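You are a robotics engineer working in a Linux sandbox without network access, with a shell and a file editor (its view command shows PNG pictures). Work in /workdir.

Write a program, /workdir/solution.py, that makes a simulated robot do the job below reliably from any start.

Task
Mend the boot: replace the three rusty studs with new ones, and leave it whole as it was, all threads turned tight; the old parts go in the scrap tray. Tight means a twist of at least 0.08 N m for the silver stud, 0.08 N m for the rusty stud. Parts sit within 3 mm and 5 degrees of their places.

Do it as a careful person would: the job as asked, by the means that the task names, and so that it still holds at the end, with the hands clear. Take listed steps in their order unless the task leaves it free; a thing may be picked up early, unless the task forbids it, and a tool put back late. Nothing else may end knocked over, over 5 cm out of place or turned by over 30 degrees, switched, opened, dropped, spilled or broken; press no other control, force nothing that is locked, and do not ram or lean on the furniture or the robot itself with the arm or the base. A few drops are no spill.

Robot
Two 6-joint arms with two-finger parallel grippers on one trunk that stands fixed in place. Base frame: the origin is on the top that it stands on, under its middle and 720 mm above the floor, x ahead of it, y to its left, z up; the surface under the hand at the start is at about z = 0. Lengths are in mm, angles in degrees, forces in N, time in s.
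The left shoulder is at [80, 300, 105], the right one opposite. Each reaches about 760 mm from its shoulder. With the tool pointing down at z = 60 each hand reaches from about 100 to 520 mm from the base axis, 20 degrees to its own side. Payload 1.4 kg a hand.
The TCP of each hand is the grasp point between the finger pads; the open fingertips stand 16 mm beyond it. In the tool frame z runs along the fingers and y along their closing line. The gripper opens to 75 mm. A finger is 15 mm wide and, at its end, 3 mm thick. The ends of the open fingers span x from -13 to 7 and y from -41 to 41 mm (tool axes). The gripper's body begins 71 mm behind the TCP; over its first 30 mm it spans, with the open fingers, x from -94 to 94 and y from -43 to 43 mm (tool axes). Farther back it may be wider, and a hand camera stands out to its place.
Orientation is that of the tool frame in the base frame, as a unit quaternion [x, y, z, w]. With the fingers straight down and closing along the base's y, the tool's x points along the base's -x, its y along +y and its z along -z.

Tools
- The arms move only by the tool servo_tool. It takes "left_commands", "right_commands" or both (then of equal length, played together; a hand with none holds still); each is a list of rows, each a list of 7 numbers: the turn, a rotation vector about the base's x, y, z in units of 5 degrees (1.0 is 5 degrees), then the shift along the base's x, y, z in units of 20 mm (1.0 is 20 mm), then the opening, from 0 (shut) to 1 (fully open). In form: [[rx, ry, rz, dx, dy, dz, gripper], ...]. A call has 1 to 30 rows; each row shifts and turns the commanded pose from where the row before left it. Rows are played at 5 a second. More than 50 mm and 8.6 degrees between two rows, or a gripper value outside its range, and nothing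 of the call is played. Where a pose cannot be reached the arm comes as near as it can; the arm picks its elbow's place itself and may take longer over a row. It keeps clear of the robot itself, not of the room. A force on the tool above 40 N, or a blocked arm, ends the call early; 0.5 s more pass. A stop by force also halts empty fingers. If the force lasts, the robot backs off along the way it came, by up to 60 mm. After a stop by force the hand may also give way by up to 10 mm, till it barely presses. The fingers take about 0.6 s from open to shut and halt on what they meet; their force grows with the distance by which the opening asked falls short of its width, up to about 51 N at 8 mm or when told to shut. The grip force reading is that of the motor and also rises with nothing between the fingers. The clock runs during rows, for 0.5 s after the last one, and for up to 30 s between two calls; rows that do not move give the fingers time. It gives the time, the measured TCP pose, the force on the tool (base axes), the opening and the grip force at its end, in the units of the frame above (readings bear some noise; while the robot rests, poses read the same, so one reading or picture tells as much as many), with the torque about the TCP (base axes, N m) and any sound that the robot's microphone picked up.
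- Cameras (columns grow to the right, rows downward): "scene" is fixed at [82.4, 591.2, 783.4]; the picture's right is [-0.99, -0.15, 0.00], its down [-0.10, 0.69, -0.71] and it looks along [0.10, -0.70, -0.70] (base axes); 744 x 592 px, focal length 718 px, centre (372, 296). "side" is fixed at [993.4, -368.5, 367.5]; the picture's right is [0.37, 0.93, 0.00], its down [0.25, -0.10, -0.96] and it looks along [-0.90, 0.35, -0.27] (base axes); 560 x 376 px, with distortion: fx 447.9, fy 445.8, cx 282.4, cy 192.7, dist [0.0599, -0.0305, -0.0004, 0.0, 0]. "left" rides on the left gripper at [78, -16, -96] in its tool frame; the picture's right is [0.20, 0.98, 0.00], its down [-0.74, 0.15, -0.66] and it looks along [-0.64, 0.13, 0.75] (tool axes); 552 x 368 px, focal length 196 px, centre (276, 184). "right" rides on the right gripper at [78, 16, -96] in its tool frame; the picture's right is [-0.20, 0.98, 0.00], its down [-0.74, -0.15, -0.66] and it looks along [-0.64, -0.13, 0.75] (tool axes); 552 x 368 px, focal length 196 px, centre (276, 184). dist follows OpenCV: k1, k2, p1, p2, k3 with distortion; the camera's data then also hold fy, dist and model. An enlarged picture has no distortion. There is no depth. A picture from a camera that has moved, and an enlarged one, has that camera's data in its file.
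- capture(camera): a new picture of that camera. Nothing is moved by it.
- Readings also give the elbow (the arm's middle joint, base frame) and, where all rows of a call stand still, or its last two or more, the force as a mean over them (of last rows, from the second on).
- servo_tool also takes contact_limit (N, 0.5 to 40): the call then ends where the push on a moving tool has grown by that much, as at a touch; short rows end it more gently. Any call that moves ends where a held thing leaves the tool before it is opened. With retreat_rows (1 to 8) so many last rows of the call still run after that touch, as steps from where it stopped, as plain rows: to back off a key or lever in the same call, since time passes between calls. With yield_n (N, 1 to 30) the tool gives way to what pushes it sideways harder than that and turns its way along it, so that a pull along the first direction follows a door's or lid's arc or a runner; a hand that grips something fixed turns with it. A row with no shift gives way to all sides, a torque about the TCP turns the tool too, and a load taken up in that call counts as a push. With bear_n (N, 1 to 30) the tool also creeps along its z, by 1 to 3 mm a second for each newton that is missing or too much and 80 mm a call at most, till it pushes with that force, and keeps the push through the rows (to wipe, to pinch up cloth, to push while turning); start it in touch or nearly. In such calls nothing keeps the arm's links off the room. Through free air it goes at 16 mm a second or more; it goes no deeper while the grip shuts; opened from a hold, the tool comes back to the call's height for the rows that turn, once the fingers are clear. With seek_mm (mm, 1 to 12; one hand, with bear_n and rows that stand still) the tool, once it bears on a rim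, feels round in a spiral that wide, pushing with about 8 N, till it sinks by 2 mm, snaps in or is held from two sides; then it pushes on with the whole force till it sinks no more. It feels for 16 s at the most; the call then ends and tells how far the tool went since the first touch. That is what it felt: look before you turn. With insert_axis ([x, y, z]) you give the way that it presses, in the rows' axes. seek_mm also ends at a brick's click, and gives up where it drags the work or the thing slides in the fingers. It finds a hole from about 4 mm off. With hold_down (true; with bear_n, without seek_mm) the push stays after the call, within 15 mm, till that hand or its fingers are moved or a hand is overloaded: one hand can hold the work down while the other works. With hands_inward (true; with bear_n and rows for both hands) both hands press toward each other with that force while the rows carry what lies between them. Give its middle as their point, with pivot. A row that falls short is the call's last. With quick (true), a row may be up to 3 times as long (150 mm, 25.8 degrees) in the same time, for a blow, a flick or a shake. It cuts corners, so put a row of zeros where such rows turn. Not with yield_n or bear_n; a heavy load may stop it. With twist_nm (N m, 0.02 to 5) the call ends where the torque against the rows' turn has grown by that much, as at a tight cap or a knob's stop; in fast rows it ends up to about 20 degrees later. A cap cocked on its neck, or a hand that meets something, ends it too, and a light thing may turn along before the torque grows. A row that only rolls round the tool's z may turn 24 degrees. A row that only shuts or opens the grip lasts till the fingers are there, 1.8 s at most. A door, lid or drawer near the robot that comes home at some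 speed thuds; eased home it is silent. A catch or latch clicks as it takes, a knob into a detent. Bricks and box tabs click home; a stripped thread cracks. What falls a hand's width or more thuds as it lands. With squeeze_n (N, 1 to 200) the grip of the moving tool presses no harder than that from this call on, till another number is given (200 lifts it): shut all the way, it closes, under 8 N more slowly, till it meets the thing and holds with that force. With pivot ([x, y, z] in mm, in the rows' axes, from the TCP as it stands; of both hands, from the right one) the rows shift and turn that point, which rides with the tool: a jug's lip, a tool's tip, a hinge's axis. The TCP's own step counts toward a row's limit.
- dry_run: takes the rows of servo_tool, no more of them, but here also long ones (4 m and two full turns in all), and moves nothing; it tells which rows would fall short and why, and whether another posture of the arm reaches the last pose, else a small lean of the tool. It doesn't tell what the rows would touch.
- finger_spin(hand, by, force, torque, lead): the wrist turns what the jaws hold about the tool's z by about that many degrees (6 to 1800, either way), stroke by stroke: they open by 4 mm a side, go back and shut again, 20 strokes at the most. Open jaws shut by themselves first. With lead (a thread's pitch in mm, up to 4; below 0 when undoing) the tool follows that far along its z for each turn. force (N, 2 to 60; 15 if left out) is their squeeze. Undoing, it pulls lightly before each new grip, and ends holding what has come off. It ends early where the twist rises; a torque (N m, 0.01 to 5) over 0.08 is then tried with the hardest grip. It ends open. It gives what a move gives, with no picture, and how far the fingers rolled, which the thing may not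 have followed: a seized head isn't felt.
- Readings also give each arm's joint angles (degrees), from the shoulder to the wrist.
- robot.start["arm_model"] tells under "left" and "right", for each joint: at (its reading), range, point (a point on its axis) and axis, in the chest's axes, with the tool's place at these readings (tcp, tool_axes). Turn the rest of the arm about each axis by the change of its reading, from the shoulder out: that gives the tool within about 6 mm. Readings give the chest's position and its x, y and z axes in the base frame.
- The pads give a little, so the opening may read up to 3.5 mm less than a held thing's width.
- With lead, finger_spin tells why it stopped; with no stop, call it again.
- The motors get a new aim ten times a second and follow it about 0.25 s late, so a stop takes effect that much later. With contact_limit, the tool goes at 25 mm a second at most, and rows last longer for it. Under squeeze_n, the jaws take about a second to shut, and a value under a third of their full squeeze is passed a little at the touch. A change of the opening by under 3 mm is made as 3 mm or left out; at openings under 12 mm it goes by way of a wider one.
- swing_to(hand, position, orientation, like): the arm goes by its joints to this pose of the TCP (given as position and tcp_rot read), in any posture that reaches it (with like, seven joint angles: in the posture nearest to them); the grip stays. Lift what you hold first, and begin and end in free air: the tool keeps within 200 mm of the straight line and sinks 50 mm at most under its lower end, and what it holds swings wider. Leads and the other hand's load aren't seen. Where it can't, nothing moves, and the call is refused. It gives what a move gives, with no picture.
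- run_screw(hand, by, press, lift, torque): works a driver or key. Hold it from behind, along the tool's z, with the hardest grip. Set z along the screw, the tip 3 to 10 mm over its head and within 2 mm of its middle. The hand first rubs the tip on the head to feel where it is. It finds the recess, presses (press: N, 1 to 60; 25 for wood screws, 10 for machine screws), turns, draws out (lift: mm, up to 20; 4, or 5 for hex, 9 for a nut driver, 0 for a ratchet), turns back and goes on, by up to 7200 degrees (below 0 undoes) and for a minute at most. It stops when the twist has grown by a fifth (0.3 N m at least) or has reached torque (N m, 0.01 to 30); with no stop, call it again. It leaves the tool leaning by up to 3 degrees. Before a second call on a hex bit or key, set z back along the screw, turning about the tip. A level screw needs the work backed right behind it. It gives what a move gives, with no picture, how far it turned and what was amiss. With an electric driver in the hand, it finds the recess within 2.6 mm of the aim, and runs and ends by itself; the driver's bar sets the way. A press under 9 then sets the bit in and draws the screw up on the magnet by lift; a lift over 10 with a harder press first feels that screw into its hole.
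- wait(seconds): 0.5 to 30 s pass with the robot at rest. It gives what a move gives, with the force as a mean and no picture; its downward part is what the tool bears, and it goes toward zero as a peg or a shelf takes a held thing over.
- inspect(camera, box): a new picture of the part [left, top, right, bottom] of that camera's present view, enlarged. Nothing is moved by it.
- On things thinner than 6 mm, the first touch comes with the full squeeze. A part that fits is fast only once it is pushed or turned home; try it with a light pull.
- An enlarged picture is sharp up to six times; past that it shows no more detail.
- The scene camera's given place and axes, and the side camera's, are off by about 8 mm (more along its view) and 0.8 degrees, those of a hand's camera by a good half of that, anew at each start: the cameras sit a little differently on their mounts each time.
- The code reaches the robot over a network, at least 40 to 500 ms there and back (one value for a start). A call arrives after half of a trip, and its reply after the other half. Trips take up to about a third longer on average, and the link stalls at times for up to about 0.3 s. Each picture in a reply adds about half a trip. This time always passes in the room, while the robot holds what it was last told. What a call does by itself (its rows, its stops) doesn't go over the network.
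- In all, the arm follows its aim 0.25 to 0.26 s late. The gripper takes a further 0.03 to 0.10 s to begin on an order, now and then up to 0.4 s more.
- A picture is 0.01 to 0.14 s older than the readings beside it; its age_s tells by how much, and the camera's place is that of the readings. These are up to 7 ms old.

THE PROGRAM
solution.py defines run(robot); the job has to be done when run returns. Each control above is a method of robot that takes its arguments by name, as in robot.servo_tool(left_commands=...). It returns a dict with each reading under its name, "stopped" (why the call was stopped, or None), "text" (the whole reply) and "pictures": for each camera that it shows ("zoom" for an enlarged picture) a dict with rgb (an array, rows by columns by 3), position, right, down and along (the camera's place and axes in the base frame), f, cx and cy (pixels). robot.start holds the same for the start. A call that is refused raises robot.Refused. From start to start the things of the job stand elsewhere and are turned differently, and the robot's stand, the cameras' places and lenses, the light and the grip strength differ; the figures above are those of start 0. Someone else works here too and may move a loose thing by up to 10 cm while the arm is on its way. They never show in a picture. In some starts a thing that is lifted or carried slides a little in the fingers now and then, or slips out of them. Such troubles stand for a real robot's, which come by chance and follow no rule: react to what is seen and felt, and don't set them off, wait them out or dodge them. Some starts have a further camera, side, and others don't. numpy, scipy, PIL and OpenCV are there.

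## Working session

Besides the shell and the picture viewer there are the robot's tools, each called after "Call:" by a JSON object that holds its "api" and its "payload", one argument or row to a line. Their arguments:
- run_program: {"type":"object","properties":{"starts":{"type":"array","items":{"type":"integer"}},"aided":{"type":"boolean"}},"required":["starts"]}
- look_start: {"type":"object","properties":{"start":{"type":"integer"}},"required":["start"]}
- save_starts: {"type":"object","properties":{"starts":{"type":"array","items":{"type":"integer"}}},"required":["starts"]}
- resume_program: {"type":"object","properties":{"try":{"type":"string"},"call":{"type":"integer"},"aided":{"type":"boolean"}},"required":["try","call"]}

Start 0 reads:
time: 0.0
left_position: [398.1, 295.3, 115.1]
left_tcp_rot: [-0.002, 1.0, -0.003, -0.004]
left_force: [0.2, 0.2, 1.0]
left_wrist_torque: [-0.03, -0.01, -0.03]
left_grip_width: 75.0
left_finger_force: 0.0
left_joint angles: [0.5, 25.1, 0.0, 76.2, 79.2, 89.6, 0.7]
left_elbow: [191.9, 299.2, 343.9]
right_position: [398.8, -295.1, 120.4]
right_tcp_rot: [0.003, 1.0, 0.005, -0.01]
right_force: [0.0, -0.2, -0.1]
right_wrist_torque: [0.03, 0.0, 0.03]
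right_grip_width: 75.0
right_finger_force: 0.1
right_joint angles: [0.4, 26.0, 0.0, 73.8, 81.3, 89.4, 0.7]
right_elbow: [196.1, -299.0, 342.0]
chest position: [0.1, -0.1, 105.0]
chest axes: [[1.0, 0.0, 0.0], [0.0, 1.0, 0.0], [0.0, 0.0, 1.0]]
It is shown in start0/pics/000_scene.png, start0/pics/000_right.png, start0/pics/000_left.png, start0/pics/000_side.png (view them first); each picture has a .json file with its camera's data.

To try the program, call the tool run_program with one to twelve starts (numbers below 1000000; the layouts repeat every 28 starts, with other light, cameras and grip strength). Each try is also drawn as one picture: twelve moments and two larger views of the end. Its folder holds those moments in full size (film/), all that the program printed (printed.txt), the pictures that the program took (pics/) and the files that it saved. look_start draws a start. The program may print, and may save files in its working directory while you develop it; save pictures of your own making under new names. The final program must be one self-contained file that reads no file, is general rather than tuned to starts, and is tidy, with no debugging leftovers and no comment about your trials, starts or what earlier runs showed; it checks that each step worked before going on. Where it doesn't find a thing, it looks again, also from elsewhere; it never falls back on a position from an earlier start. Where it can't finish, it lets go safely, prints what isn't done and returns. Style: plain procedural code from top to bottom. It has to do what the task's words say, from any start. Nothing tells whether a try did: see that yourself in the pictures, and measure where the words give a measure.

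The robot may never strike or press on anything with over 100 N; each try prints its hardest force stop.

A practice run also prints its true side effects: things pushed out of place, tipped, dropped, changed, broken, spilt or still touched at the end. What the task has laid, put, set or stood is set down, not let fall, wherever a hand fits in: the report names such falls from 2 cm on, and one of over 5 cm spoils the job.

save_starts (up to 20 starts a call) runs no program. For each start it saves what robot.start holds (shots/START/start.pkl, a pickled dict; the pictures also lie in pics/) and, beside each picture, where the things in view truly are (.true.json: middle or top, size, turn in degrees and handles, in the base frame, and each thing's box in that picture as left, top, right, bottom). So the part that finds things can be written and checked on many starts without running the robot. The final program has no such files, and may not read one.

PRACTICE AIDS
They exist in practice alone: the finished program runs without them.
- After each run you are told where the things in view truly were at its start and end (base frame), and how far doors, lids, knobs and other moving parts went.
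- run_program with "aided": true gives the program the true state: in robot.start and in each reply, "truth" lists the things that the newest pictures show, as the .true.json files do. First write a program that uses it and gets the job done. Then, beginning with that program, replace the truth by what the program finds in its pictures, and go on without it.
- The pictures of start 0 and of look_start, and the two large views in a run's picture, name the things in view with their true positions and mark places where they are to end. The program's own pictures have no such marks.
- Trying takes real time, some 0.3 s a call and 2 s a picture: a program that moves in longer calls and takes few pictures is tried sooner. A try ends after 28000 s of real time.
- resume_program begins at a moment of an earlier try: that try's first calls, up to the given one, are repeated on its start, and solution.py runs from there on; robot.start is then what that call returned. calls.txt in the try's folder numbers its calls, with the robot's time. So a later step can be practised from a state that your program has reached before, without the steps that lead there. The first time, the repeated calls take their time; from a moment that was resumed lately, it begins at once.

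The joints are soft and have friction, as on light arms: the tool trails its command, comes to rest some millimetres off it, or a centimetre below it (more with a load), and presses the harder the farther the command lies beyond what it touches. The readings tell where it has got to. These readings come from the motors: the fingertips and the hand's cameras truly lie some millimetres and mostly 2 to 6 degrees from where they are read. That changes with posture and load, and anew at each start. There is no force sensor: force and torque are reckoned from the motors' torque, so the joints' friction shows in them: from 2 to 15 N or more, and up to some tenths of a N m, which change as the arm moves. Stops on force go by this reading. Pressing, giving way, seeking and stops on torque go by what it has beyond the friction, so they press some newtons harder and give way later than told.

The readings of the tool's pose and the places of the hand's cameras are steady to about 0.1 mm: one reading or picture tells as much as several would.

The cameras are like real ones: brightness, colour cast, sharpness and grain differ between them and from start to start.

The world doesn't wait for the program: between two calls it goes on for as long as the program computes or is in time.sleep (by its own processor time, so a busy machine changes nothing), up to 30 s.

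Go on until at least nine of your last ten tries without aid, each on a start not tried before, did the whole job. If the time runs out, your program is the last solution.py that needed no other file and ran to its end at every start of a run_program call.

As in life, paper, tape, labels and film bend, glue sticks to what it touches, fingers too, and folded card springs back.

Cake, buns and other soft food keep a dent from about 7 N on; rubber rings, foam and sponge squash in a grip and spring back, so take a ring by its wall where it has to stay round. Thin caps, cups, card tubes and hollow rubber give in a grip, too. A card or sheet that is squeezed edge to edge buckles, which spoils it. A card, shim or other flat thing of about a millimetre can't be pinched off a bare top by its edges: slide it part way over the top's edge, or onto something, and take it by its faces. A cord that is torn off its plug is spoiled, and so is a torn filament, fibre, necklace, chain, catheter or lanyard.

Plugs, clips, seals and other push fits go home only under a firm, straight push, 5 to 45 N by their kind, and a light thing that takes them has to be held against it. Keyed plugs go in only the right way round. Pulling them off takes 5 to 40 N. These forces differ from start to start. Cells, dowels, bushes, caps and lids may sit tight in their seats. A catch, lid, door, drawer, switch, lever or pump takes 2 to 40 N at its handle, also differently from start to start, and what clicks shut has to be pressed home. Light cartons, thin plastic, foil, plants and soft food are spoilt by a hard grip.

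```bash
cd /workdir; ls -laR . | head -50; cat start0/pics/*.json; nproc; free -g; python3 -c "import cv2, scipy, numpy; print(cv2.__version__, scipy.__version__, numpy.__version__)"; pip list 2>/dev/null
```

```text
.:
total 16
drwxr-xr-x  4 agent agent 4096 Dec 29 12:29 .
drwxr-xr-x 22 root  root  4096 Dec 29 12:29 ..
drwxr-xr-x  2 agent agent 4096 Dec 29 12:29 pics
drwxr-xr-x  3 agent agent 4096 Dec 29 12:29 start0

./pics:
total 8
drwxr-xr-x 2 agent agent 4096 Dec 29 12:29 .
drwxr-xr-x 4 agent agent 4096 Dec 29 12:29 ..

./start0:
total 12
drwxr-xr-x 3 agent agent 4096 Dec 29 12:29 .
drwxr-xr-x 4 agent agent 4096 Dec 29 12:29 ..
drwxr-xr-x 2 agent agent 4096 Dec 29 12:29 pics

./start0/pics:
total 1548
drwxr-xr-x 2 agent agent   4096 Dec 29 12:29 .
drwxr-xr-x 3 agent agent   4096 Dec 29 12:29 ..
-rw-r--r-- 1 agent agent    196 Jan  1  1970 000_left.json
-rw-r--r-- 1 agent agent 257544 Jan  1  1970 000_left.png
-rw-r--r-- 1 agent agent    197 Jan  1  1970 000_right.json
-rw-r--r-- 1 agent agent 276343 Jan  1  1970 000_right.png
-rw-r--r-- 1 agent agent    193 Jan  1  1970 000_scene.json
-rw-r--r-- 1 agent agent 717339 Jan  1  1970 000_scene.png
-rw-r--r-- 1 agent agent    268 Jan  1  1970 000_side.json
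-rw-r--r-- 1 agent agent 299499 Jan  1  1970 000_side.png
{"position": [320.4, 278.3, 211.9], "right": [-0.2064, 0.9784, -0.0049], "down": [0.7436, 0.1601, 0.6491], "along": [0.6359, 0.1303, -0.7607], "f": 196.1, "cx": 276.0, "cy": 184.0, "age_s": 0.039}{"position": [323.1, -279.5, 217.8], "right": [0.2075, 0.9782, 0.0072], "down": [0.7502, -0.1638, 0.6406], "along": [0.6278, -0.1276, -0.7679], "f": 196.1, "cx": 276.0, "cy": 184.0, "age_s": 0.023}{"position": [82.4, 591.2, 783.4], "right": [-0.9892, -0.1466, 0.0], "down": [-0.103, 0.6949, -0.7117], "along": [0.1044, -0.704, -0.7025], "f": 718.2, "cx": 372.0, "cy": 296.0, "age_s": 0.111}{"position": [993.4, -368.5, 367.5], "right": [0.3675, 0.93, 0.0], "down": [0.2508, -0.0991, -0.963], "along": [-0.8956, 0.3539, -0.2697], "f": 447.9, "cx": 282.4, "cy": 192.7, "fy": 445.8, "dist": [0.0599, -0.0305, -0.0004, 0.0, 0], "model": "radial", "age_s": 0.127}2
               total        used        free      shared  buff/cache   available
Mem:               3           0           3           0           0           3
Swap:              0           0           0
4.12.0 1.16.1 2.3.5
```

View /workdir/start0/pics/000_scene.png

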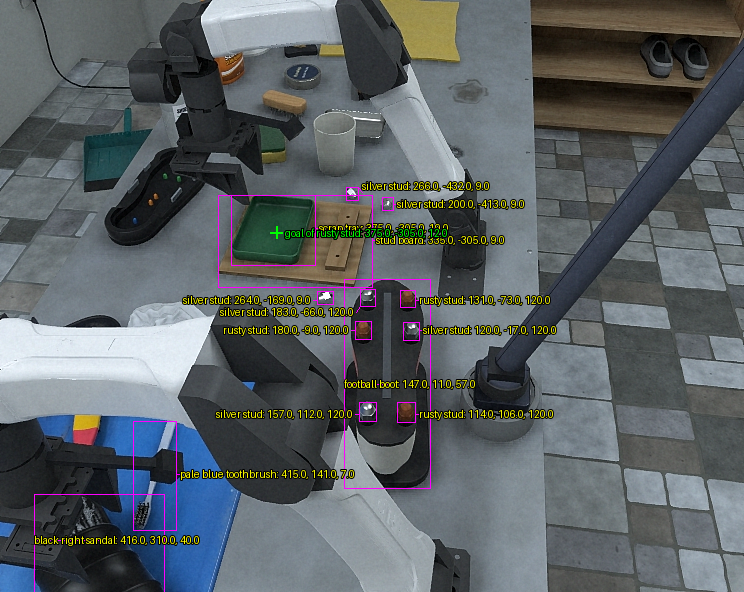

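View /workdir/start0/pics/000_right.png

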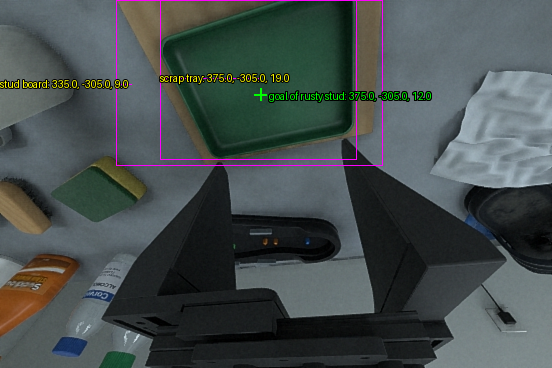

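View /workdir/start0/pics/000_left.png

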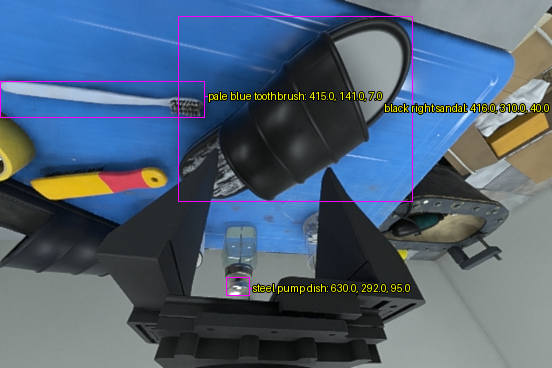

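View /workdir/start0/pics/000_side.png

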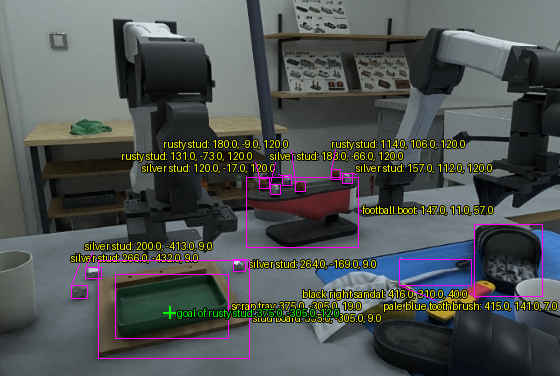

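Call:
{"api": "save_starts", "payload": {
  "starts": [0,1,2,3,4,5,6,7,8,9,10,11,12,13]
}}

```text
shots/0: start.pkl, pics/000_scene.true.json, pics/000_right.true.json, pics/000_left.true.json, pics/000_side.true.json
shots/1: start.pkl, pics/000_scene.true.json, pics/000_right.true.json, pics/000_left.true.json, pics/000_side.true.json
shots/2: start.pkl, pics/000_scene.true.json, pics/000_right.true.json, pics/000_left.true.json, pics/000_side.true.json
shots/3: start.pkl, pics/000_scene.true.json, pics/000_right.true.json, pics/000_left.true.json, pics/000_side.true.json
shots/4: start.pkl, pics/000_scene.true.json, pics/000_right.true.json, pics/000_left.true.json, pics/000_side.true.json
shots/5: start.pkl, pics/000_scene.true.json, pics/000_right.true.json, pics/000_left.true.json, pics/000_side.true.json
shots/6: start.pkl, pics/000_scene.true.json, pics/000_right.true.json, pics/000_left.true.json, pics/000_side.true.json
shots/7: start.pkl, pics/000_scene.true.json, pics/000_right.true.json, pics/000_left.true.json, pics/000_side.true.json
shots/8: start.pkl, pics/000_scene.true.json, pics/000_right.true.json, pics/000_left.true.json, pics/000_side.true.json
shots/9: start.pkl, pics/000_scene.true.json, pics/000_right.true.json, pics/000_left.true.json, pics/000_side.true.json
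shots/10: start.pkl, pics/000_scene.true.json, pics/000_right.true.json, pics/000_left.true.json, pics/000_side.true.json
shots/11: start.pkl, pics/000_scene.true.json, pics/000_right.true.json, pics/000_left.true.json, pics/000_side.true.json
shots/12: start.pkl, pics/000_scene.true.json, pics/000_right.true.json, pics/000_left.true.json, pics/000_side.true.json
shots/13: start.pkl, pics/000_scene.true.json, pics/000_right.true.json, pics/000_left.true.json, pics/000_side.true.json
```

Call:
{"api": "look_start", "payload": {
  "start": 1
}}

```text
time: 0.0
left_position: [399.6, 294.0, 106.0]
left_tcp_rot: [-0.001, 1.0, -0.006, -0.001]
left_force: [0.3, 0.0, -0.5]
left_wrist_torque: [0.02, -0.03, -0.04]
left_grip_width: 75.0
left_finger_force: 0.0
left_joint angles: [0.6, 25.0, 0.0, 78.3, 76.8, 89.3, 0.7]
left_elbow: [192.0, 299.1, 344.1]
right_position: [397.7, -295.2, 126.2]
right_tcp_rot: [-0.001, 1.0, 0.003, -0.017]
right_force: [1.0, 0.0, -0.3]
right_wrist_torque: [0.0, -0.01, -0.02]
right_grip_width: 75.0
right_finger_force: 0.0
right_joint angles: [0.5, 26.7, 0.0, 71.6, 83.6, 89.6, 0.5]
right_elbow: [199.1, -298.9, 341.0]
chest position: [0.0, 0.0, 105.2]
chest axes: [[1.0, 0.0, 0.0], [0.0, 1.0, 0.0], [0.0, 0.0, 1.0]]
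pictures: runs/002_start1/pics/000_scene.png, runs/002_start1/pics/000_right.png, runs/002_start1/pics/000_left.png, runs/002_start1/pics/000_side.png
```

```bash
cd /workdir; ls shots/0 shots/0/pics; cat shots/0/pics/000_scene.true.json; echo; python3 -c "
import pickle
d=pickle.load(open('shots/0/start.pkl','rb'))
for k,v in d.items():
    if k=='pictures':
        for c,p in v.items(): print(c,{a:(b.shape if hasattr(b,'shape') and a=='rgb' else b) for a,b in p.items()})
    else: print(k,repr(v))
"
```

```text
shots/0:
pics
start.pkl

shots/0/pics:
000_left.json
000_left.png
000_left.true.json
000_right.json
000_right.png
000_right.true.json
000_scene.json
000_scene.png
000_scene.true.json
000_side.json
000_side.png
000_side.true.json
{"time_s": 0.0, "things": [{"name": "football boot", "centre": [147.0, 11.0, 57.0], "size": [265.0, 110.0, 114.0], "yaw": -83.0, "tilt": 0, "foot_top_z": [0.0, 114.0], "box": [344, 279, 430, 488]}, {"name": "silver stud", "centre": [266.0, -432.0, 9.0], "size": [20.0, 17.0, 25.0], "yaw": 24.0, "tilt": 110, "foot_top_z": [-7.0, 25.0], "box": [346, 187, 358, 200]}, {"name": "silver stud", "centre": [157.0, 112.0, 120.0], "size": [20.0, 17.0, 25.0], "yaw": -83.0, "tilt": 0, "foot_top_z": [108.0, 133.0], "box": [359, 402, 376, 421]}, {"name": "silver stud", "centre": [120.0, -17.0, 120.0], "size": [20.0, 17.0, 25.0], "yaw": -83.0, "tilt": 0, "foot_top_z": [108.0, 133.0], "box": [403, 322, 419, 340]}, {"name": "silver stud", "centre": [200.0, -413.0, 9.0], "size": [20.0, 17.0, 25.0], "yaw": -180.0, "tilt": 90, "foot_top_z": [0.0, 17.0], "box": [382, 197, 393, 210]}, {"name": "silver stud", "centre": [264.0, -169.0, 9.0], "size": [20.0, 17.0, 25.0], "yaw": 124.0, "tilt": 90, "foot_top_z": [0.0, 17.0], "box": [317, 291, 333, 304]}, {"name": "silver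 stud", "centre": [183.0, -66.0, 120.0], "size": [20.0, 17.0, 25.0], "yaw": -83.0, "tilt": 0, "foot_top_z": [108.0, 133.0], "box": [360, 289, 375, 306]}, {"name": "rusty stud", "centre": [114.0, 106.0, 120.0], "size": [20.0, 17.0, 25.0], "yaw": -83.0, "tilt": 0, "foot_top_z": [108.0, 133.0], "box": [397, 402, 415, 422]}, {"name": "rusty stud", "centre": [180.0, -9.0, 120.0], "size": [20.0, 17.0, 25.0], "yaw": -83.0, "tilt": 0, "foot_top_z": [108.0, 133.0], "box": [355, 321, 371, 339]}, {"name": "rusty stud", "centre": [131.0, -73.0, 120.0], "size": [20.0, 17.0, 25.0], "yaw": -83.0, "tilt": 0, "foot_top_z": [108.0, 133.0], "box": [400, 290, 415, 307]}, {"name": "scrap tray", "top": [375.0, -305.0, 12.0], "size": [144.0, 104.0], "yaw": -90.0}, {"name": "black right sandal", "centre": [416.0, 310.0, 40.0], "size": [270.0, 108.0, 79.0], "yaw": 136.0, "tilt": 0, "foot_top_z": [0.0, 79.0], "box": [34, 494, 164, 592]}, {"name": "scrap tray", "centre": [375.0, -305.0, 19.0], "size": [150.0, 110.0, 22.0], "yaw": -90.0, "tilt": 0, "foot_top_z": [8.0, 30.0], "box": [231, 195, 315, 265]}, {"name": "stud board", "centre": [335.0, -305.0, 9.0], "size": [200.0, 220.0, 18.0], "yaw": -90.0, "tilt": 0, "foot_top_z": [0.0, 18.0], "box": [218, 195, 372, 287]}, {"name": "pale blue toothbrush", "centre": [415.0, 141.0, 7.0], "size": [177.0, 12.0, 15.0], "yaw": 95.0, "tilt": 0, "foot_top_z": [0.0, 15.0], "box": [133, 421, 176, 530]}, {"name": "steel pump dish", "centre": [630.0, 292.0, 95.0], "handles": [[630.0, 292.0, 100.0]], "moves": "slides", "axis": [0.0, 0.0, -1.0], "now": -0.0, "shut_open": [0.0, 6.0]}]}
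stopped None
text 'time: 0.0\nleft_position: [398.1, 295.3, 115.1]\nleft_tcp_rot: [-0.002, 1.0, -0.003, -0.004]\nleft_force: [0.2, 0.2, 1.0]\nleft_wrist_torque: [-0.03, -0.01, -0.03]\nleft_grip_width: 75.0\nleft_finger_force: 0.0\nleft_joint angles: [0.5, 25.1, 0.0, 76.2, 79.2, 89.6, 0.7]\nleft_elbow: [191.9, 299.2, 343.9]\nright_position: [398.8, -295.1, 120.4]\nright_tcp_rot: [0.003, 1.0, 0.005, -0.01]\nright_force: [0.0, -0.2, -0.1]\nright_wrist_torque: [0.03, 0.0, 0.03]\nright_grip_width: 75.0\nright_finger_force: 0.1\nright_joint angles: [0.4, 26.0, 0.0, 73.8, 81.3, 89.4, 0.7]\nright_elbow: [196.1, -299.0, 342.0]\nchest position: [0.1, -0.1, 105.0]\nchest axes: [[1.0, 0.0, 0.0], [0.0, 1.0, 0.0], [0.0, 0.0, 1.0]]'
time 0.0
left_position [398.1, 295.3, 115.1]
left_tcp_rot [-0.002, 1.0, -0.003, -0.004]
left_force [0.2, 0.2, 1.0]
left_wrist_torque [-0.03, -0.01, -0.03]
left_grip_width 75.0
left_finger_force 0.0
left_joint angles [0.5, 25.1, 0.0, 76.2, 79.2, 89.6, 0.7]
left_elbow [191.9, 299.2, 343.9]
right_position [398.8, -295.1, 120.4]
right_tcp_rot [0.003, 1.0, 0.005, -0.01]
right_force [0.0, -0.2, -0.1]
right_wrist_torque [0.03, 0.0, 0.03]
right_grip_width 75.0
right_finger_force 0.1
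right_joint angles [0.4, 26.0, 0.0, 73.8, 81.3, 89.4, 0.7]
right_elbow [196.1, -299.0, 342.0]
chest position [0.1, -0.1, 105.0]
chest axes [[1.0, 0.0, 0.0], [0.0, 1.0, 0.0], [0.0, 0.0, 1.0]]
scene {'position': array([ 82.4, 591.2, 783.4]), 'right': array([-0.9892, -0.1466,  0.    ]), 'down': array([-0.103 ,  0.6949, -0.7117]), 'along': array([ 0.1044, -0.704 , -0.7025]), 'f': 718.2, 'cx': 372.0, 'cy': 296.0, 'age_s': 0.111, 'rgb': (592, 744, 3)}
right {'position': array([ 323.1, -279.5,  217.8]), 'right': array([0.2075, 0.9782, 0.0072]), 'down': array([ 0.7502, -0.1638,  0.6406]), 'along': array([ 0.6278, -0.1276, -0.7679]), 'f': 196.1, 'cx': 276.0, 'cy': 184.0, 'age_s': 0.023, 'rgb': (368, 552, 3)}
left {'position': array([320.4, 278.3, 211.9]), 'right': array([-0.2064,  0.9784, -0.0049]), 'down': array([0.7436, 0.1601, 0.6491]), 'along': array([ 0.6359,  0.1303, -0.7607]), 'f': 196.1, 'cx': 276.0, 'cy': 184.0, 'age_s': 0.039, 'rgb': (368, 552, 3)}
side {'position': array([ 993.4, -368.5,  367.5]), 'right': array([0.3675, 0.93  , 0.    ]), 'down': array([ 0.2508, -0.0991, -0.963 ]), 'along': array([-0.8956,  0.3539, -0.2697]), 'f': 447.9, 'cx': 282.4, 'cy': 192.7, 'fy': 445.8, 'dist': array([ 0.0599, -0.0305, -0.0004,  0.    ,  0.    ]), 'model': 'radial', 'age_s': 0.127, 'rgb': (376, 560, 3)}
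arm_model {'left': {'at': [0.52, 25.11, 0.01, 76.15, 79.22, 89.55, 0.7], 'range': [[-148.0, 173.0], [-88.0, 118.0], [0.0, 0.0], [2.0, 175.0], [-88.0, 88.0], [2.0, 178.0], [-118.0, 118.0]], 'point': [[60.0, 300.0, -40.9], [80.0, 299.8, 0.0], [80.0, 299.8, 0.0], [192.0, 298.8, 239.1], [444.0, 296.5, 250.1], [482.9, 296.1, 175.8], [443.1, 296.2, 140.8]], 'axis': [[0.0, 0.0, -1.0], [0.0091, 1.0, 0.0], [0.0, 0.0, 0.0], [0.0091, 1.0, 0.0], [0.0091, 1.0, 0.0], [0.9999, -0.0091, -0.0085], [0.0086, 0.0078, 0.9999]], 'slides': [False, False, False, False, False, False, False], 'tcp': [398.0, 295.1, 10.2], 'tool_axes': [[-1.0, -0.0031, 0.0086], [-0.0032, 1.0, -0.0077], [-0.0086, -0.0078, -0.9999]]}, 'right': {'at': [0.44, 26.0, 0.0, 73.8, 81.32, 89.39, 0.71], 'range': [[-148.0, 173.0], [-88.0, 118.0], [0.0, 0.0], [2.0, 175.0], [-88.0, 88.0], [2.0, 178.0], [-118.0, 118.0]], 'point': [[60.0, -300.0, -40.9], [80.0, -299.8, 0.0], [80.0, -299.8, 0.0], [195.7, -298.9, 237.3], [447.3, -297.0, 254.8], [485.4, -296.7, 180.0], [445.2, -296.6, 145.5]], 'axis': [[0.0, 0.0, 1.0], [-0.0077, 1.0, 0.0], [0.0, 0.0, 0.0], [-0.0077, 1.0, 0.0], [-0.0077, 1.0, 0.0], [-0.9998, -0.0077, 0.0194], [-0.0195, 0.0104, -0.9998]], 'slides': [False, False, False, False, False, False, False], 'tcp': [398.7, -295.1, 15.4], 'tool_axes': [[-0.9998, 0.0047, 0.0195], [0.0049, 0.9999, 0.0103], [-0.0195, 0.0104, -0.9998]]}}
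```

Call:
{"api": "save_starts", "payload": {
  "starts": [14,15,16,17,18,19,20,21,22,23,24,25,26,27]
}}

```text
shots/14: start.pkl, pics/000_scene.true.json, pics/000_right.true.json, pics/000_left.true.json, pics/000_side.true.json
shots/15: start.pkl, pics/000_scene.true.json, pics/000_right.true.json, pics/000_left.true.json, pics/000_side.true.json
shots/16: start.pkl, pics/000_scene.true.json, pics/000_right.true.json, pics/000_left.true.json, pics/000_side.true.json
shots/17: start.pkl, pics/000_scene.true.json, pics/000_right.true.json, pics/000_left.true.json, pics/000_side.true.json
shots/18: start.pkl, pics/000_scene.true.json, pics/000_right.true.json, pics/000_left.true.json, pics/000_side.true.json
shots/19: start.pkl, pics/000_scene.true.json, pics/000_right.true.json, pics/000_left.true.json, pics/000_side.true.json
shots/20: start.pkl, pics/000_scene.true.json, pics/000_right.true.json, pics/000_left.true.json, pics/000_side.true.json
shots/21: start.pkl, pics/000_scene.true.json, pics/000_right.true.json, pics/000_left.true.json, pics/000_side.true.json
shots/22: start.pkl, pics/000_scene.true.json, pics/000_right.true.json, pics/000_left.true.json, pics/000_side.true.json
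shots/23: start.pkl, pics/000_scene.true.json, pics/000_right.true.json, pics/000_left.true.json, pics/000_side.true.json
shots/24: start.pkl, pics/000_scene.true.json, pics/000_right.true.json, pics/000_left.true.json, pics/000_side.true.json
shots/25: start.pkl, pics/000_scene.true.json, pics/000_right.true.json, pics/000_left.true.json, pics/000_side.true.json
shots/26: start.pkl, pics/000_scene.true.json, pics/000_right.true.json, pics/000_left.true.json, pics/000_side.true.json
shots/27: start.pkl, pics/000_scene.true.json, pics/000_right.true.json, pics/000_left.true.json, pics/000_side.true.json
```

View /workdir/runs/002_start1/pics/000_scene.png

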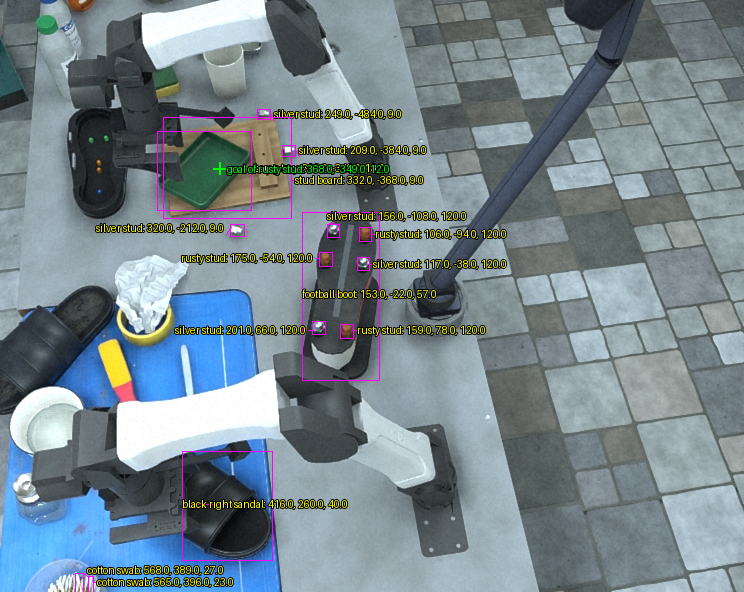

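```bash
cd /workdir; cat > tab.py <<'E'
import json,glob,pickle,numpy as np
for s in range(28):
    th={}
    seen=set(); L=[]
    for c in ['scene','side','left','right']:
        try: t=json.load(open(f'shots/{s}/pics/000_{c}.true.json'))['things']
        except: continue
        for x in t:
            if 'centre' not in x: continue
            k=(x['name'],tuple(x['centre']))
            if k in seen: continue
            seen.add(k); L.append((c,x))
    d=pickle.load(open(f'shots/{s}/start.pkl','rb'))
    print('---',s,list(d['pictures']),d['pictures']['scene']['position'],d['pictures']['scene']['f'],d['left_position'],d['right_position'],d['chest position'])
    for c,x in sorted(L,key=lambda a:(a[1]['name'],a[1]['centre'][2])):
        if any(w in x['name'] for w in ['boot','stud','tray']): print('   ',c,x['name'],x['centre'],x['size'],x['yaw'],x['tilt'])
E
python3 tab.py | head -230
```

```text
--- 0 ['scene', 'right', 'left', 'side'] [ 82.4 591.2 783.4] 718.2 [398.1, 295.3, 115.1] [398.8, -295.1, 120.4] [0.1, -0.1, 105.0]
    scene football boot [147.0, 11.0, 57.0] [265.0, 110.0, 114.0] -83.0 0
    scene rusty stud [114.0, 106.0, 120.0] [20.0, 17.0, 25.0] -83.0 0
    scene rusty stud [180.0, -9.0, 120.0] [20.0, 17.0, 25.0] -83.0 0
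    scene rusty stud [131.0, -73.0, 120.0] [20.0, 17.0, 25.0] -83.0 0
    scene scrap tray [375.0, -305.0, 19.0] [150.0, 110.0, 22.0] -90.0 0
    scene silver stud [266.0, -432.0, 9.0] [20.0, 17.0, 25.0] 24.0 110
    scene silver stud [200.0, -413.0, 9.0] [20.0, 17.0, 25.0] -180.0 90
    scene silver stud [264.0, -169.0, 9.0] [20.0, 17.0, 25.0] 124.0 90
    scene silver stud [157.0, 112.0, 120.0] [20.0, 17.0, 25.0] -83.0 0
    scene silver stud [120.0, -17.0, 120.0] [20.0, 17.0, 25.0] -83.0 0
    scene silver stud [183.0, -66.0, 120.0] [20.0, 17.0, 25.0] -83.0 0
    scene stud board [335.0, -305.0, 9.0] [200.0, 220.0, 18.0] -90.0 0
--- 1 ['scene', 'right', 'left', 'side'] [ 225.8  657.7 1211.8] 813.3 [399.6, 294.0, 106.0] [397.7, -295.2, 126.2] [0.0, 0.0, 105.2]
    scene football boot [153.0, -22.0, 57.0] [265.0, 110.0, 114.0] -106.0 0
    scene rusty stud [159.0, 78.0, 120.0] [20.0, 17.0, 25.0] -106.0 0
    scene rusty stud [175.0, -54.0, 120.0] [20.0, 17.0, 25.0] -106.0 0
    scene rusty stud [106.0, -94.0, 120.0] [20.0, 17.0, 25.0] -106.0 0
    scene scrap tray [368.0, -349.0, 19.0] [150.0, 110.0, 22.0] 49.0 0
    scene silver stud [209.0, -384.0, 9.0] [20.0, 17.0, 25.0] -96.0 90
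    scene silver stud [320.0, -212.0, 9.0] [20.0, 17.0, 25.0] -115.0 90
    scene silver stud [249.0, -484.0, 9.0] [20.0, 17.0, 25.0] -106.0 90
    scene silver stud [201.0, 66.0, 120.0] [20.0, 17.0, 25.0] -106.0 0
    scene silver stud [117.0, -38.0, 120.0] [20.0, 17.0, 25.0] -106.0 0
    scene silver stud [156.0, -108.0, 120.0] [20.0, 17.0, 25.0] -106.0 0
    scene stud board [332.0, -368.0, 9.0] [200.0, 220.0, 18.0] -87.0 0
--- 2 ['scene', 'right', 'left', 'side'] [630.6 401.2 812.8] 813.3 [398.3, 294.3, 111.7] [400.8, -294.1, 121.4] [-0.1, 0.1, 104.9]
    scene football boot [199.0, 50.0, 57.0] [265.0, 110.0, 114.0] -98.0 0
    scene rusty stud [192.0, 150.0, 120.0] [20.0, 17.0, 25.0] -98.0 0
    scene rusty stud [225.0, 21.0, 120.0] [20.0, 17.0, 25.0] -98.0 0
    scene rusty stud [161.0, -27.0, 120.0] [20.0, 17.0, 25.0] -98.0 0
    scene scrap tray [387.0, -178.0, 19.0] [150.0, 110.0, 22.0] 40.0 0
    scene silver stud [215.0, -288.0, 9.0] [20.0, 17.0, 25.0] -132.0 91
    scene silver stud [244.0, -159.0, 10.0] [20.0, 17.0, 25.0] -19.0 78
    scene silver stud [302.0, -332.0, 17.0] [20.0, 17.0, 25.0] -89.0 90
    scene silver stud [234.0, 144.0, 120.0] [20.0, 17.0, 25.0] -98.0 0
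    scene silver stud [165.0, 30.0, 120.0] [20.0, 17.0, 25.0] -98.0 0
    scene silver stud [212.0, -35.0, 120.0] [20.0, 17.0, 25.0] -98.0 0
    scene stud board [334.0, -263.0, 9.0] [200.0, 220.0, 18.0] -87.0 0
--- 3 ['scene', 'right', 'left', 'side'] [636.8 415.9 813.3] 813.3 [396.8, 294.7, 116.3] [398.7, -294.5, 121.8] [0.1, -0.1, 104.9]
    scene football boot [196.0, 57.0, 57.0] [265.0, 110.0, 114.0] -86.0 0
    scene rusty stud [169.0, 154.0, 120.0] [20.0, 17.0, 25.0] -86.0 0
    scene rusty stud [228.0, 35.0, 120.0] [20.0, 17.0, 25.0] -86.0 0
    scene rusty stud [175.0, -26.0, 120.0] [20.0, 17.0, 25.0] -86.0 0
    scene scrap tray [430.0, -236.0, 19.0] [150.0, 110.0, 22.0] -88.0 0
    scene silver stud [232.0, -287.0, 9.0] [20.0, 17.0, 25.0] 91.0 90
    scene silver stud [228.0, -115.0, 9.0] [20.0, 17.0, 25.0] -60.0 90
    scene silver stud [340.0, -369.0, 9.0] [20.0, 17.0, 25.0] 179.0 90
    scene silver stud [212.0, 157.0, 120.0] [20.0, 17.0, 25.0] -86.0 0
    scene silver stud [168.0, 31.0, 120.0] [20.0, 17.0, 25.0] -86.0 0
    scene silver stud [227.0, -22.0, 120.0] [20.0, 17.0, 25.0] -86.0 0
    scene stud board [390.0, -237.0, 9.0] [200.0, 220.0, 18.0] -88.0 0
--- 4 ['scene', 'right', 'left', 'side'] [ 73.2 516.5 835.5] 744.6 [396.0, 295.2, 115.4] [398.4, -294.6, 120.8] [-0.0, -0.0, 105.0]
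    scene football boot [188.0, 31.0, 57.0] [265.0, 110.0, 114.0] -63.0 0
    scene rusty stud [125.0, 109.0, 120.0] [20.0, 17.0, 25.0] -63.0 0
    scene rusty stud [226.0, 22.0, 120.0] [20.0, 17.0, 25.0] -63.0 0
    scene rusty stud [201.0, -54.0, 120.0] [20.0, 17.0, 25.0] -63.0 0
    scene scrap tray [383.0, -226.0, 19.0] [150.0, 110.0, 22.0] 19.0 0
    scene silver stud [208.0, -259.0, 9.0] [20.0, 17.0, 25.0] 93.0 90
    scene silver stud [310.0, -398.0, 9.0] [20.0, 17.0, 25.0] 15.0 90
    scene silver stud [235.0, -336.0, 17.0] [20.0, 17.0, 25.0] 59.0 90
    scene silver stud [163.0, 128.0, 120.0] [20.0, 17.0, 25.0] -63.0 0
    scene silver stud [172.0, -5.0, 120.0] [20.0, 17.0, 25.0] -63.0 0
    scene silver stud [248.0, -30.0, 120.0] [20.0, 17.0, 25.0] -63.0 0
    scene stud board [335.0, -255.0, 9.0] [200.0, 220.0, 18.0] -90.0 0
--- 5 ['scene', 'right', 'left', 'side'] [149.7 500.  900.7] 713.2 [398.0, 294.1, 115.4] [398.4, -293.7, 120.2] [-0.0, -0.1, 104.9]
    scene football boot [149.0, 56.0, 57.0] [265.0, 110.0, 114.0] -75.0 0
    scene rusty stud [102.0, 145.0, 120.0] [20.0, 17.0, 25.0] -75.0 0
    scene rusty stud [184.0, 40.0, 120.0] [20.0, 17.0, 25.0] -75.0 0
    scene rusty stud [145.0, -30.0, 120.0] [20.0, 17.0, 25.0] -75.0 0
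    scene scrap tray [431.0, -185.0, 19.0] [150.0, 110.0, 22.0] 117.0 0
    scene silver stud [204.0, -345.0, 9.0] [20.0, 17.0, 25.0] 59.0 90
    scene silver stud [229.0, -139.0, 9.0] [20.0, 17.0, 25.0] 2.0 90
    scene silver stud [346.0, -349.0, 17.0] [20.0, 17.0, 25.0] 37.0 90
    scene silver stud [143.0, 157.0, 120.0] [20.0, 17.0, 25.0] -75.0 0
    scene silver stud [126.0, 24.0, 120.0] [20.0, 17.0, 25.0] -75.0 0
    scene silver stud [195.0, -16.0, 120.0] [20.0, 17.0, 25.0] -75.0 0
    scene stud board [398.0, -254.0, 9.0] [200.0, 220.0, 18.0] -86.0 0
--- 6 ['scene', 'right', 'left', 'side'] [587.2 277.8 907.8] 813.3 [398.3, 295.3, 113.8] [397.9, -295.0, 120.9] [0.1, 0.1, 105.0]
    scene football boot [225.0, 54.0, 57.0] [265.0, 110.0, 114.0] -95.0 0
    scene rusty stud [212.0, 154.0, 120.0] [20.0, 17.0, 25.0] -95.0 0
    scene rusty stud [252.0, 27.0, 120.0] [20.0, 17.0, 25.0] -95.0 0
    scene rusty stud [191.0, -25.0, 120.0] [20.0, 17.0, 25.0] -95.0 0
    scene scrap tray [427.0, -214.0, 19.0] [150.0, 110.0, 22.0] -81.0 0
    scene silver stud [218.0, -122.0, 9.0] [20.0, 17.0, 25.0] 167.0 90
    scene silver stud [204.0, -215.0, 9.0] [20.0, 17.0, 25.0] -77.0 90
    scene silver stud [264.0, -378.0, 9.0] [20.0, 17.0, 25.0] 28.0 90
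    scene silver stud [255.0, 150.0, 120.0] [20.0, 17.0, 25.0] -95.0 0
    scene silver stud [193.0, 32.0, 120.0] [20.0, 17.0, 25.0] -95.0 0
    scene silver stud [243.0, -29.0, 120.0] [20.0, 17.0, 25.0] -95.0 0
    scene stud board [388.0, -220.0, 9.0] [200.0, 220.0, 18.0] -81.0 0
--- 7 ['scene', 'right', 'left', 'side'] [-144.4  432.6  912. ] 769.4 [396.0, 295.0, 115.6] [398.9, -295.0, 120.9] [-0.0, 0.1, 104.9]
    scene football boot [174.0, 46.0, 57.0] [265.0, 110.0, 114.0] -62.0 0
    scene rusty stud [108.0, 123.0, 120.0] [20.0, 17.0, 25.0] -62.0 0
    scene rusty stud [212.0, 39.0, 120.0] [20.0, 17.0, 25.0] -62.0 0
    scene rusty stud [190.0, -38.0, 120.0] [20.0, 17.0, 25.0] -62.0 0
    scene scrap tray [388.0, -265.0, 19.0] [150.0, 110.0, 22.0] -90.0 0
    scene silver stud [377.0, -119.0, 9.0] [20.0, 17.0, 25.0] 95.0 90
    scene silver stud [203.0, -228.0, 9.0] [20.0, 17.0, 25.0] 71.0 90
    scene silver stud [242.0, -190.0, 17.0] [20.0, 17.0, 25.0] 145.0 90
    scene silver stud [146.0, 143.0, 120.0] [20.0, 17.0, 25.0] -62.0 0
    scene silver stud [159.0, 10.0, 120.0] [20.0, 17.0, 25.0] -62.0 0
    scene silver stud [235.0, -13.0, 120.0] [20.0, 17.0, 25.0] -62.0 0
    scene stud board [348.0, -265.0, 9.0] [200.0, 220.0, 18.0] -90.0 0
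--- 8 ['scene', 'right', 'left', 'side'] [ 991.3  270.2 1048.9] 813.3 [392.2, 294.1, 123.8] [394.5, -294.2, 125.9] [-0.0, 0.1, 104.9]
    scene football boot [236.0, 24.0, 57.0] [265.0, 110.0, 114.0] -44.0 0
    scene rusty stud [150.0, 78.0, 120.0] [20.0, 17.0, 25.0] -44.0 0
    scene rusty stud [274.0, 29.0, 120.0] [20.0, 17.0, 25.0] -44.0 0
    scene rusty stud [276.0, -51.0, 120.0] [20.0, 17.0, 25.0] -44.0 0
    scene scrap tray [375.0, -255.0, 19.0] [150.0, 110.0, 22.0] -90.0 0
    scene silver stud [211.0, -349.0, 9.0] [20.0, 17.0, 25.0] -140.0 90
    scene silver stud [227.0, -389.0, 9.0] [20.0, 17.0, 25.0] 34.0 90
    scene silver stud [214.0, -301.0, 10.0] [20.0, 17.0, 25.0] 153.0 74
    scene silver stud [180.0, 108.0, 120.0] [20.0, 17.0, 25.0] -44.0 0
    scene silver stud [232.0, -14.0, 120.0] [20.0, 17.0, 25.0] -44.0 0
    scene silver stud [312.0, -14.0, 120.0] [20.0, 17.0, 25.0] -44.0 0
    scene stud board [335.0, -255.0, 9.0] [200.0, 220.0, 18.0] -90.0 0
--- 9 ['scene', 'right', 'left', 'side'] [ 808.7  339.9 1184.5] 813.3 [397.9, 294.4, 114.0] [400.5, -294.0, 120.1] [0.0, 0.0, 104.9]
    scene football boot [223.0, 47.0, 57.0] [265.0, 110.0, 114.0] -81.0 0
    scene rusty stud [186.0, 140.0, 120.0] [20.0, 17.0, 25.0] -81.0 0
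    scene rusty stud [257.0, 28.0, 120.0] [20.0, 17.0, 25.0] -81.0 0
    scene rusty stud [211.0, -38.0, 120.0] [20.0, 17.0, 25.0] -81.0 0
    scene scrap tray [412.0, -237.0, 19.0] [150.0, 110.0, 22.0] -97.0 0
    scene silver stud [307.0, -102.0, 9.0] [20.0, 17.0, 25.0] -96.0 90
    scene silver stud [235.0, -109.0, 9.0] [20.0, 17.0, 25.0] -121.0 90
    scene silver stud [280.0, -387.0, 9.0] [20.0, 17.0, 25.0] -4.0 90
    scene silver stud [229.0, 147.0, 120.0] [20.0, 17.0, 25.0] -81.0 0
    scene silver stud [198.0, 18.0, 120.0] [20.0, 17.0, 25.0] -81.0 0
    scene silver stud [262.0, -29.0, 120.0] [20.0, 17.0, 25.0] -81.0 0
    scene stud board [373.0, -232.0, 9.0] [200.0, 220.0, 18.0] -97.0 0
--- 10 ['scene', 'right', 'left', 'side'] [137.6 475.4 899.1] 688.1 [398.5, 294.4, 108.7] [399.6, -294.9, 123.9] [0.0, -0.0, 104.8]
    scene football boot [194.0, 32.0, 57.0] [265.0, 110.0, 114.0] -69.0 0
    scene rusty stud [139.0, 116.0, 120.0] [20.0, 17.0, 25.0] -69.0 0
    scene rusty stud [231.0, 20.0, 120.0] [20.0, 17.0, 25.0] -69.0 0
    scene rusty stud [199.0, -53.0, 120.0] [20.0, 17.0, 25.0] -69.0 0
    scene scrap tray [327.0, -253.0, 19.0] [150.0, 110.0, 22.0] -95.0 0
    scene silver stud [190.0, -395.0, 9.0] [20.0, 17.0, 25.0] -66.0 90
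    scene silver stud [310.0, -107.0, 9.0] [20.0, 17.0, 25.0] -2.0 90
    scene silver stud [213.0, -152.0, 17.0] [20.0, 17.0, 25.0] -88.0 110
    scene silver stud [179.0, 132.0, 120.0] [20.0, 17.0, 25.0] -69.0 0
    scene silver stud [175.0, -2.0, 120.0] [20.0, 17.0, 25.0] -69.0 0
    scene silver stud [247.0, -35.0, 120.0] [20.0, 17.0, 25.0] -69.0 0
    scene stud board [288.0, -250.0, 9.0] [200.0, 220.0, 18.0] -95.0 0
--- 11 ['scene', 'right', 'left', 'side'] [-67.7 507.2 810.2] 724.2 [398.6, 293.6, 110.5] [396.7, -295.0, 125.2] [0.0, 0.0, 105.0]
    scene football boot [178.0, 94.0, 57.0] [265.0, 110.0, 114.0] -87.0 0
    scene rusty stud [152.0, 191.0, 120.0] [20.0, 17.0, 25.0] -87.0 0
    scene rusty stud [209.0, 71.0, 120.0] [20.0, 17.0, 25.0] -87.0 0
    scene rusty stud [156.0, 11.0, 120.0] [20.0, 17.0, 25.0] -87.0 0
    scene scrap tray [419.0, -180.0, 19.0] [150.0, 110.0, 22.0] 173.0 0
    scene silver stud [341.0, -363.0, 9.0] [20.0, 17.0, 25.0] -99.0 90
    scene silver stud [259.0, -266.0, 17.0] [20.0, 17.0, 25.0] -127.0 90
    scene silver stud [308.0, -335.0, 17.0] [20.0, 17.0, 25.0] 76.0 90
    scene silver stud [195.0, 193.0, 120.0] [20.0, 17.0, 25.0] -87.0 0
    scene silver stud [149.0, 68.0, 120.0] [20.0, 17.0, 25.0] -87.0 0
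    scene silver stud [208.0, 14.0, 120.0] [20.0, 17.0, 25.0] -87.0 0
    scene stud board [372.0, -254.0, 9.0] [200.0, 220.0, 18.0] -102.0 0
--- 12 ['scene', 'right', 'left', 'side'] [913.3 262.3 721.3] 813.3 [395.0, 294.5, 119.8] [399.3, -295.0, 119.9] [0.0, 0.2, 105.0]
    scene football boot [306.0, 18.0, 57.0] [265.0, 110.0, 114.0] -89.0 0
    scene rusty stud [283.0, 116.0, 120.0] [20.0, 17.0, 25.0] -89.0 0
    scene rusty stud [336.0, -6.0, 120.0] [20.0, 17.0, 25.0] -89.0 0
    scene rusty stud [281.0, -64.0, 120.0] [20.0, 17.0, 25.0] -89.0 0
    scene scrap tray [426.0, -294.0, 19.0] [150.0, 110.0, 22.0] -99.0 0
    scene silver stud [207.0, -200.0, 9.0] [20.0, 17.0, 25.0] -16.0 90
    scene silver stud [223.0, -329.0, 9.0] [20.0, 17.0, 25.0] -136.0 90
    scene silver stud [432.0, -180.0, 10.0] [20.0, 17.0, 25.0] 4.0 42
    scene silver stud [326.0, 116.0, 120.0] [20.0, 17.0, 25.0] -89.0 0
    scene silver stud [276.0, -7.0, 120.0] [20.0, 17.0, 25.0] -89.0 0
    scene silver stud [333.0, -63.0, 120.0] [20.0, 17.0, 25.0] -89.0 0
    scene stud board [386.0, -288.0, 9.0] [200.0, 220.0, 18.0] -99.0 0
--- 13 ['scene', 'right', 'left', 'side'] [-287.1 -621.8  812.8] 813.3 [399.6, 294.4, 117.8] [396.1, -294.2, 122.8] [-0.0, -0.1, 105.0]
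    scene football boot [165.0, -2.0, 57.0] [265.0, 110.0, 114.0] -78.0 0
    scene rusty stud [123.0, 90.0, 120.0] [20.0, 17.0, 25.0] -78.0 0
    scene rusty stud [200.0, -19.0, 120.0] [20.0, 17.0, 25.0] -78.0 0
    scene rusty stud [157.0, -87.0, 120.0] [20.0, 17.0, 25.0] -78.0 0
    scene scrap tray [370.0, -380.0, 19.0] [150.0, 110.0, 22.0] -114.0 0
    scene silver stud [444.0, -260.0, 9.0] [20.0, 17.0, 25.0] 141.0 90
    scene silver stud [334.0, -205.0, 9.0] [20.0, 17.0, 25.0] -75.0 90
    scene silver stud [245.0, -339.0, 17.0] [20.0, 17.0, 25.0] 172.0 90
    scene silver stud [165.0, 99.0, 120.0] [20.0, 17.0, 25.0] -78.0 0
    scene silver stud [141.0, -32.0, 120.0] [20.0, 17.0, 25.0] -78.0 0
    scene silver stud [208.0, -76.0, 120.0] [20.0, 17.0, 25.0] -78.0 0
    scene stud board [347.0, -372.0, 9.0] [200.0, 220.0, 18.0] -114.0 0
--- 14 ['scene', 'right', 'left', 'side'] [-414.  -461.5  797.1] 802.9 [395.3, 294.1, 120.5] [399.3, -294.6, 120.5] [0.1, 0.2, 104.8]
    scene football boot [171.0, 33.0, 57.0] [265.0, 110.0, 114.0] -103.0 0
    scene rusty stud [172.0, 134.0, 120.0] [20.0, 17.0, 25.0] -103.0 0
    scene rusty stud [195.0, 2.0, 120.0] [20.0, 17.0, 25.0] -103.0 0
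    scene rusty stud [128.0, -41.0, 120.0] [20.0, 17.0, 25.0] -103.0 0
    scene scrap tray [428.0, -305.0, 19.0] [150.0, 110.0, 22.0] 99.0 0
    scene silver stud [397.0, -139.0, 9.0] [20.0, 17.0, 25.0] -92.0 105
    scene silver stud [335.0, -344.0, 17.0] [20.0, 17.0, 25.0] 147.0 90
    scene silver stud [279.0, -194.0, 17.0] [20.0, 17.0, 25.0] 161.0 90
    scene silver stud [214.0, 124.0, 120.0] [20.0, 17.0, 25.0] -103.0 0
    scene silver stud [136.0, 15.0, 120.0] [20.0, 17.0, 25.0] -103.0 0
    scene silver stud [179.0, -52.0, 120.0] [20.0, 17.0, 25.0] -103.0 0
    scene stud board [394.0, -248.0, 9.0] [200.0, 220.0, 18.0] -84.0 0
--- 15 ['scene', 'right', 'left', 'side'] [ 971.4  203.2 1095.1] 813.3 [395.4, 294.5, 116.3] [398.9, -294.7, 121.0] [-0.0, -0.0, 105.1]
    scene football boot [177.0, 43.0, 57.0] [265.0, 110.0, 114.0] -76.0 0
    scene rusty stud [132.0, 133.0, 120.0] [20.0, 17.0, 25.0] -76.0 0
    scene rusty stud [212.0, 26.0, 120.0] [20.0, 17.0, 25.0] -76.0 0
    scene rusty stud [172.0, -43.0, 120.0] [20.0, 17.0, 25.0] -76.0 0
    scene scrap tray [367.0, -178.0, 19.0] [150.0, 110.0, 22.0] -13.0 0
    scene silver stud [206.0, -227.0, 9.0] [20.0, 17.0, 25.0] -99.0 90
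    scene silver stud [220.0, -139.0, 9.0] [20.0, 17.0, 25.0] 62.0 90
    scene silver stud [244.0, -170.0, 17.0] [20.0, 17.0, 25.0] 69.0 110
    scene silver stud [173.0, 143.0, 120.0] [20.0, 17.0, 25.0] -76.0 0
    scene silver stud [154.0, 11.0, 120.0] [20.0, 17.0, 25.0] -76.0 0
    scene silver stud [222.0, -30.0, 120.0] [20.0, 17.0, 25.0] -76.0 0
    scene stud board [335.0, -255.0, 9.0] [200.0, 220.0, 18.0] -90.0 0
--- 16 ['scene', 'right', 'left', 'side'] [-359.  -463.2  793.1] 813.3 [392.2, 294.1, 116.6] [399.0, -294.3, 120.8] [0.0, -0.1, 105.0]
    scene football boot [182.0, 17.0, 57.0] [265.0, 110.0, 114.0] -81.0 0
    scene rusty stud [145.0, 111.0, 120.0] [20.0, 17.0, 25.0] -81.0 0
    scene rusty stud [216.0, -2.0, 120.0] [20.0, 17.0, 25.0] -81.0 0
    scene rusty stud [170.0, -68.0, 120.0] [20.0, 17.0, 25.0] -81.0 0
    scene scrap tray [399.0, -307.0, 19.0] [150.0, 110.0, 22.0] -164.0 0
    scene silver stud [285.0, -200.0, 9.0] [20.0, 17.0, 25.0] -120.0 90
    scene silver stud [321.0, -474.0, 9.0] [20.0, 17.0, 25.0] -112.0 90
    scene silver stud [247.0, -428.0, 17.0] [20.0, 17.0, 25.0] 95.0 90
    scene silver stud [187.0, 118.0, 120.0] [20.0, 17.0, 25.0] -81.0 0
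    scene silver stud [156.0, -12.0, 120.0] [20.0, 17.0, 25.0] -81.0 0
    scene silver stud [221.0, -59.0, 120.0] [20.0, 17.0, 25.0] -81.0 0
    scene stud board [350.0, -356.0, 9.0] [200.0, 220.0, 18.0] -88.0 0
--- 17 ['scene', 'right', 'left', 'side'] [179.1 505.1 921. ] 741.8 [396.0, 293.9, 115.7] [398.5, -294.2, 121.1] [0.1, -0.1, 105.0]
    scene football boot [130.0, -30.0, 57.0] [265.0, 110.0, 114.0] -82.0 0
    scene rusty stud [96.0, 65.0, 120.0] [20.0, 17.0, 25.0] -82.0 0
    scene rusty stud [163.0, -50.0, 120.0] [20.0, 17.0, 25.0] -82.0 0
    scene rusty stud [115.0, -114.0, 120.0] [20.0, 17.0, 25.0] -82.0 0
    scene scrap tray [370.0, -338.0, 19.0] [150.0, 110.0, 22.0] -107.0 0
    scene silver stud [200.0, -263.0, 9.0] [20.0, 17.0, 25.0] -31.0 90
    scene silver stud [239.0, -432.0, 9.0] [20.0, 17.0, 25.0] -25.0 90
    scene silver stud [358.0, -223.0, 17.0] [20.0, 17.0, 25.0] -168.0 90
```

```bash
cd /workdir; cat > mont.py <<'E'
import pickle,numpy as np,cv2,sys
for g in range(0,28,6):
    ims=[]
    for s in range(g,min(g+6,28)):
        d=pickle.load(open(f'shots/{s}/start.pkl','rb'))
        im=d['pictures']['scene']['rgb'][:,:,::-1].copy()
        im=cv2.resize(im,(744,592))
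        cv2.putText(im,str(s),(10,30),0,1,(0,255,255),2)
        ims.append(im)
    while len(ims)<6: ims.append(ims[0]*0)
    cv2.imwrite(f'pics/m{g}.png',np.vstack([np.hstack(ims[:3]),np.hstack(ims[3:])]))
E
python3 mont.py
```

```text
(no output)
```

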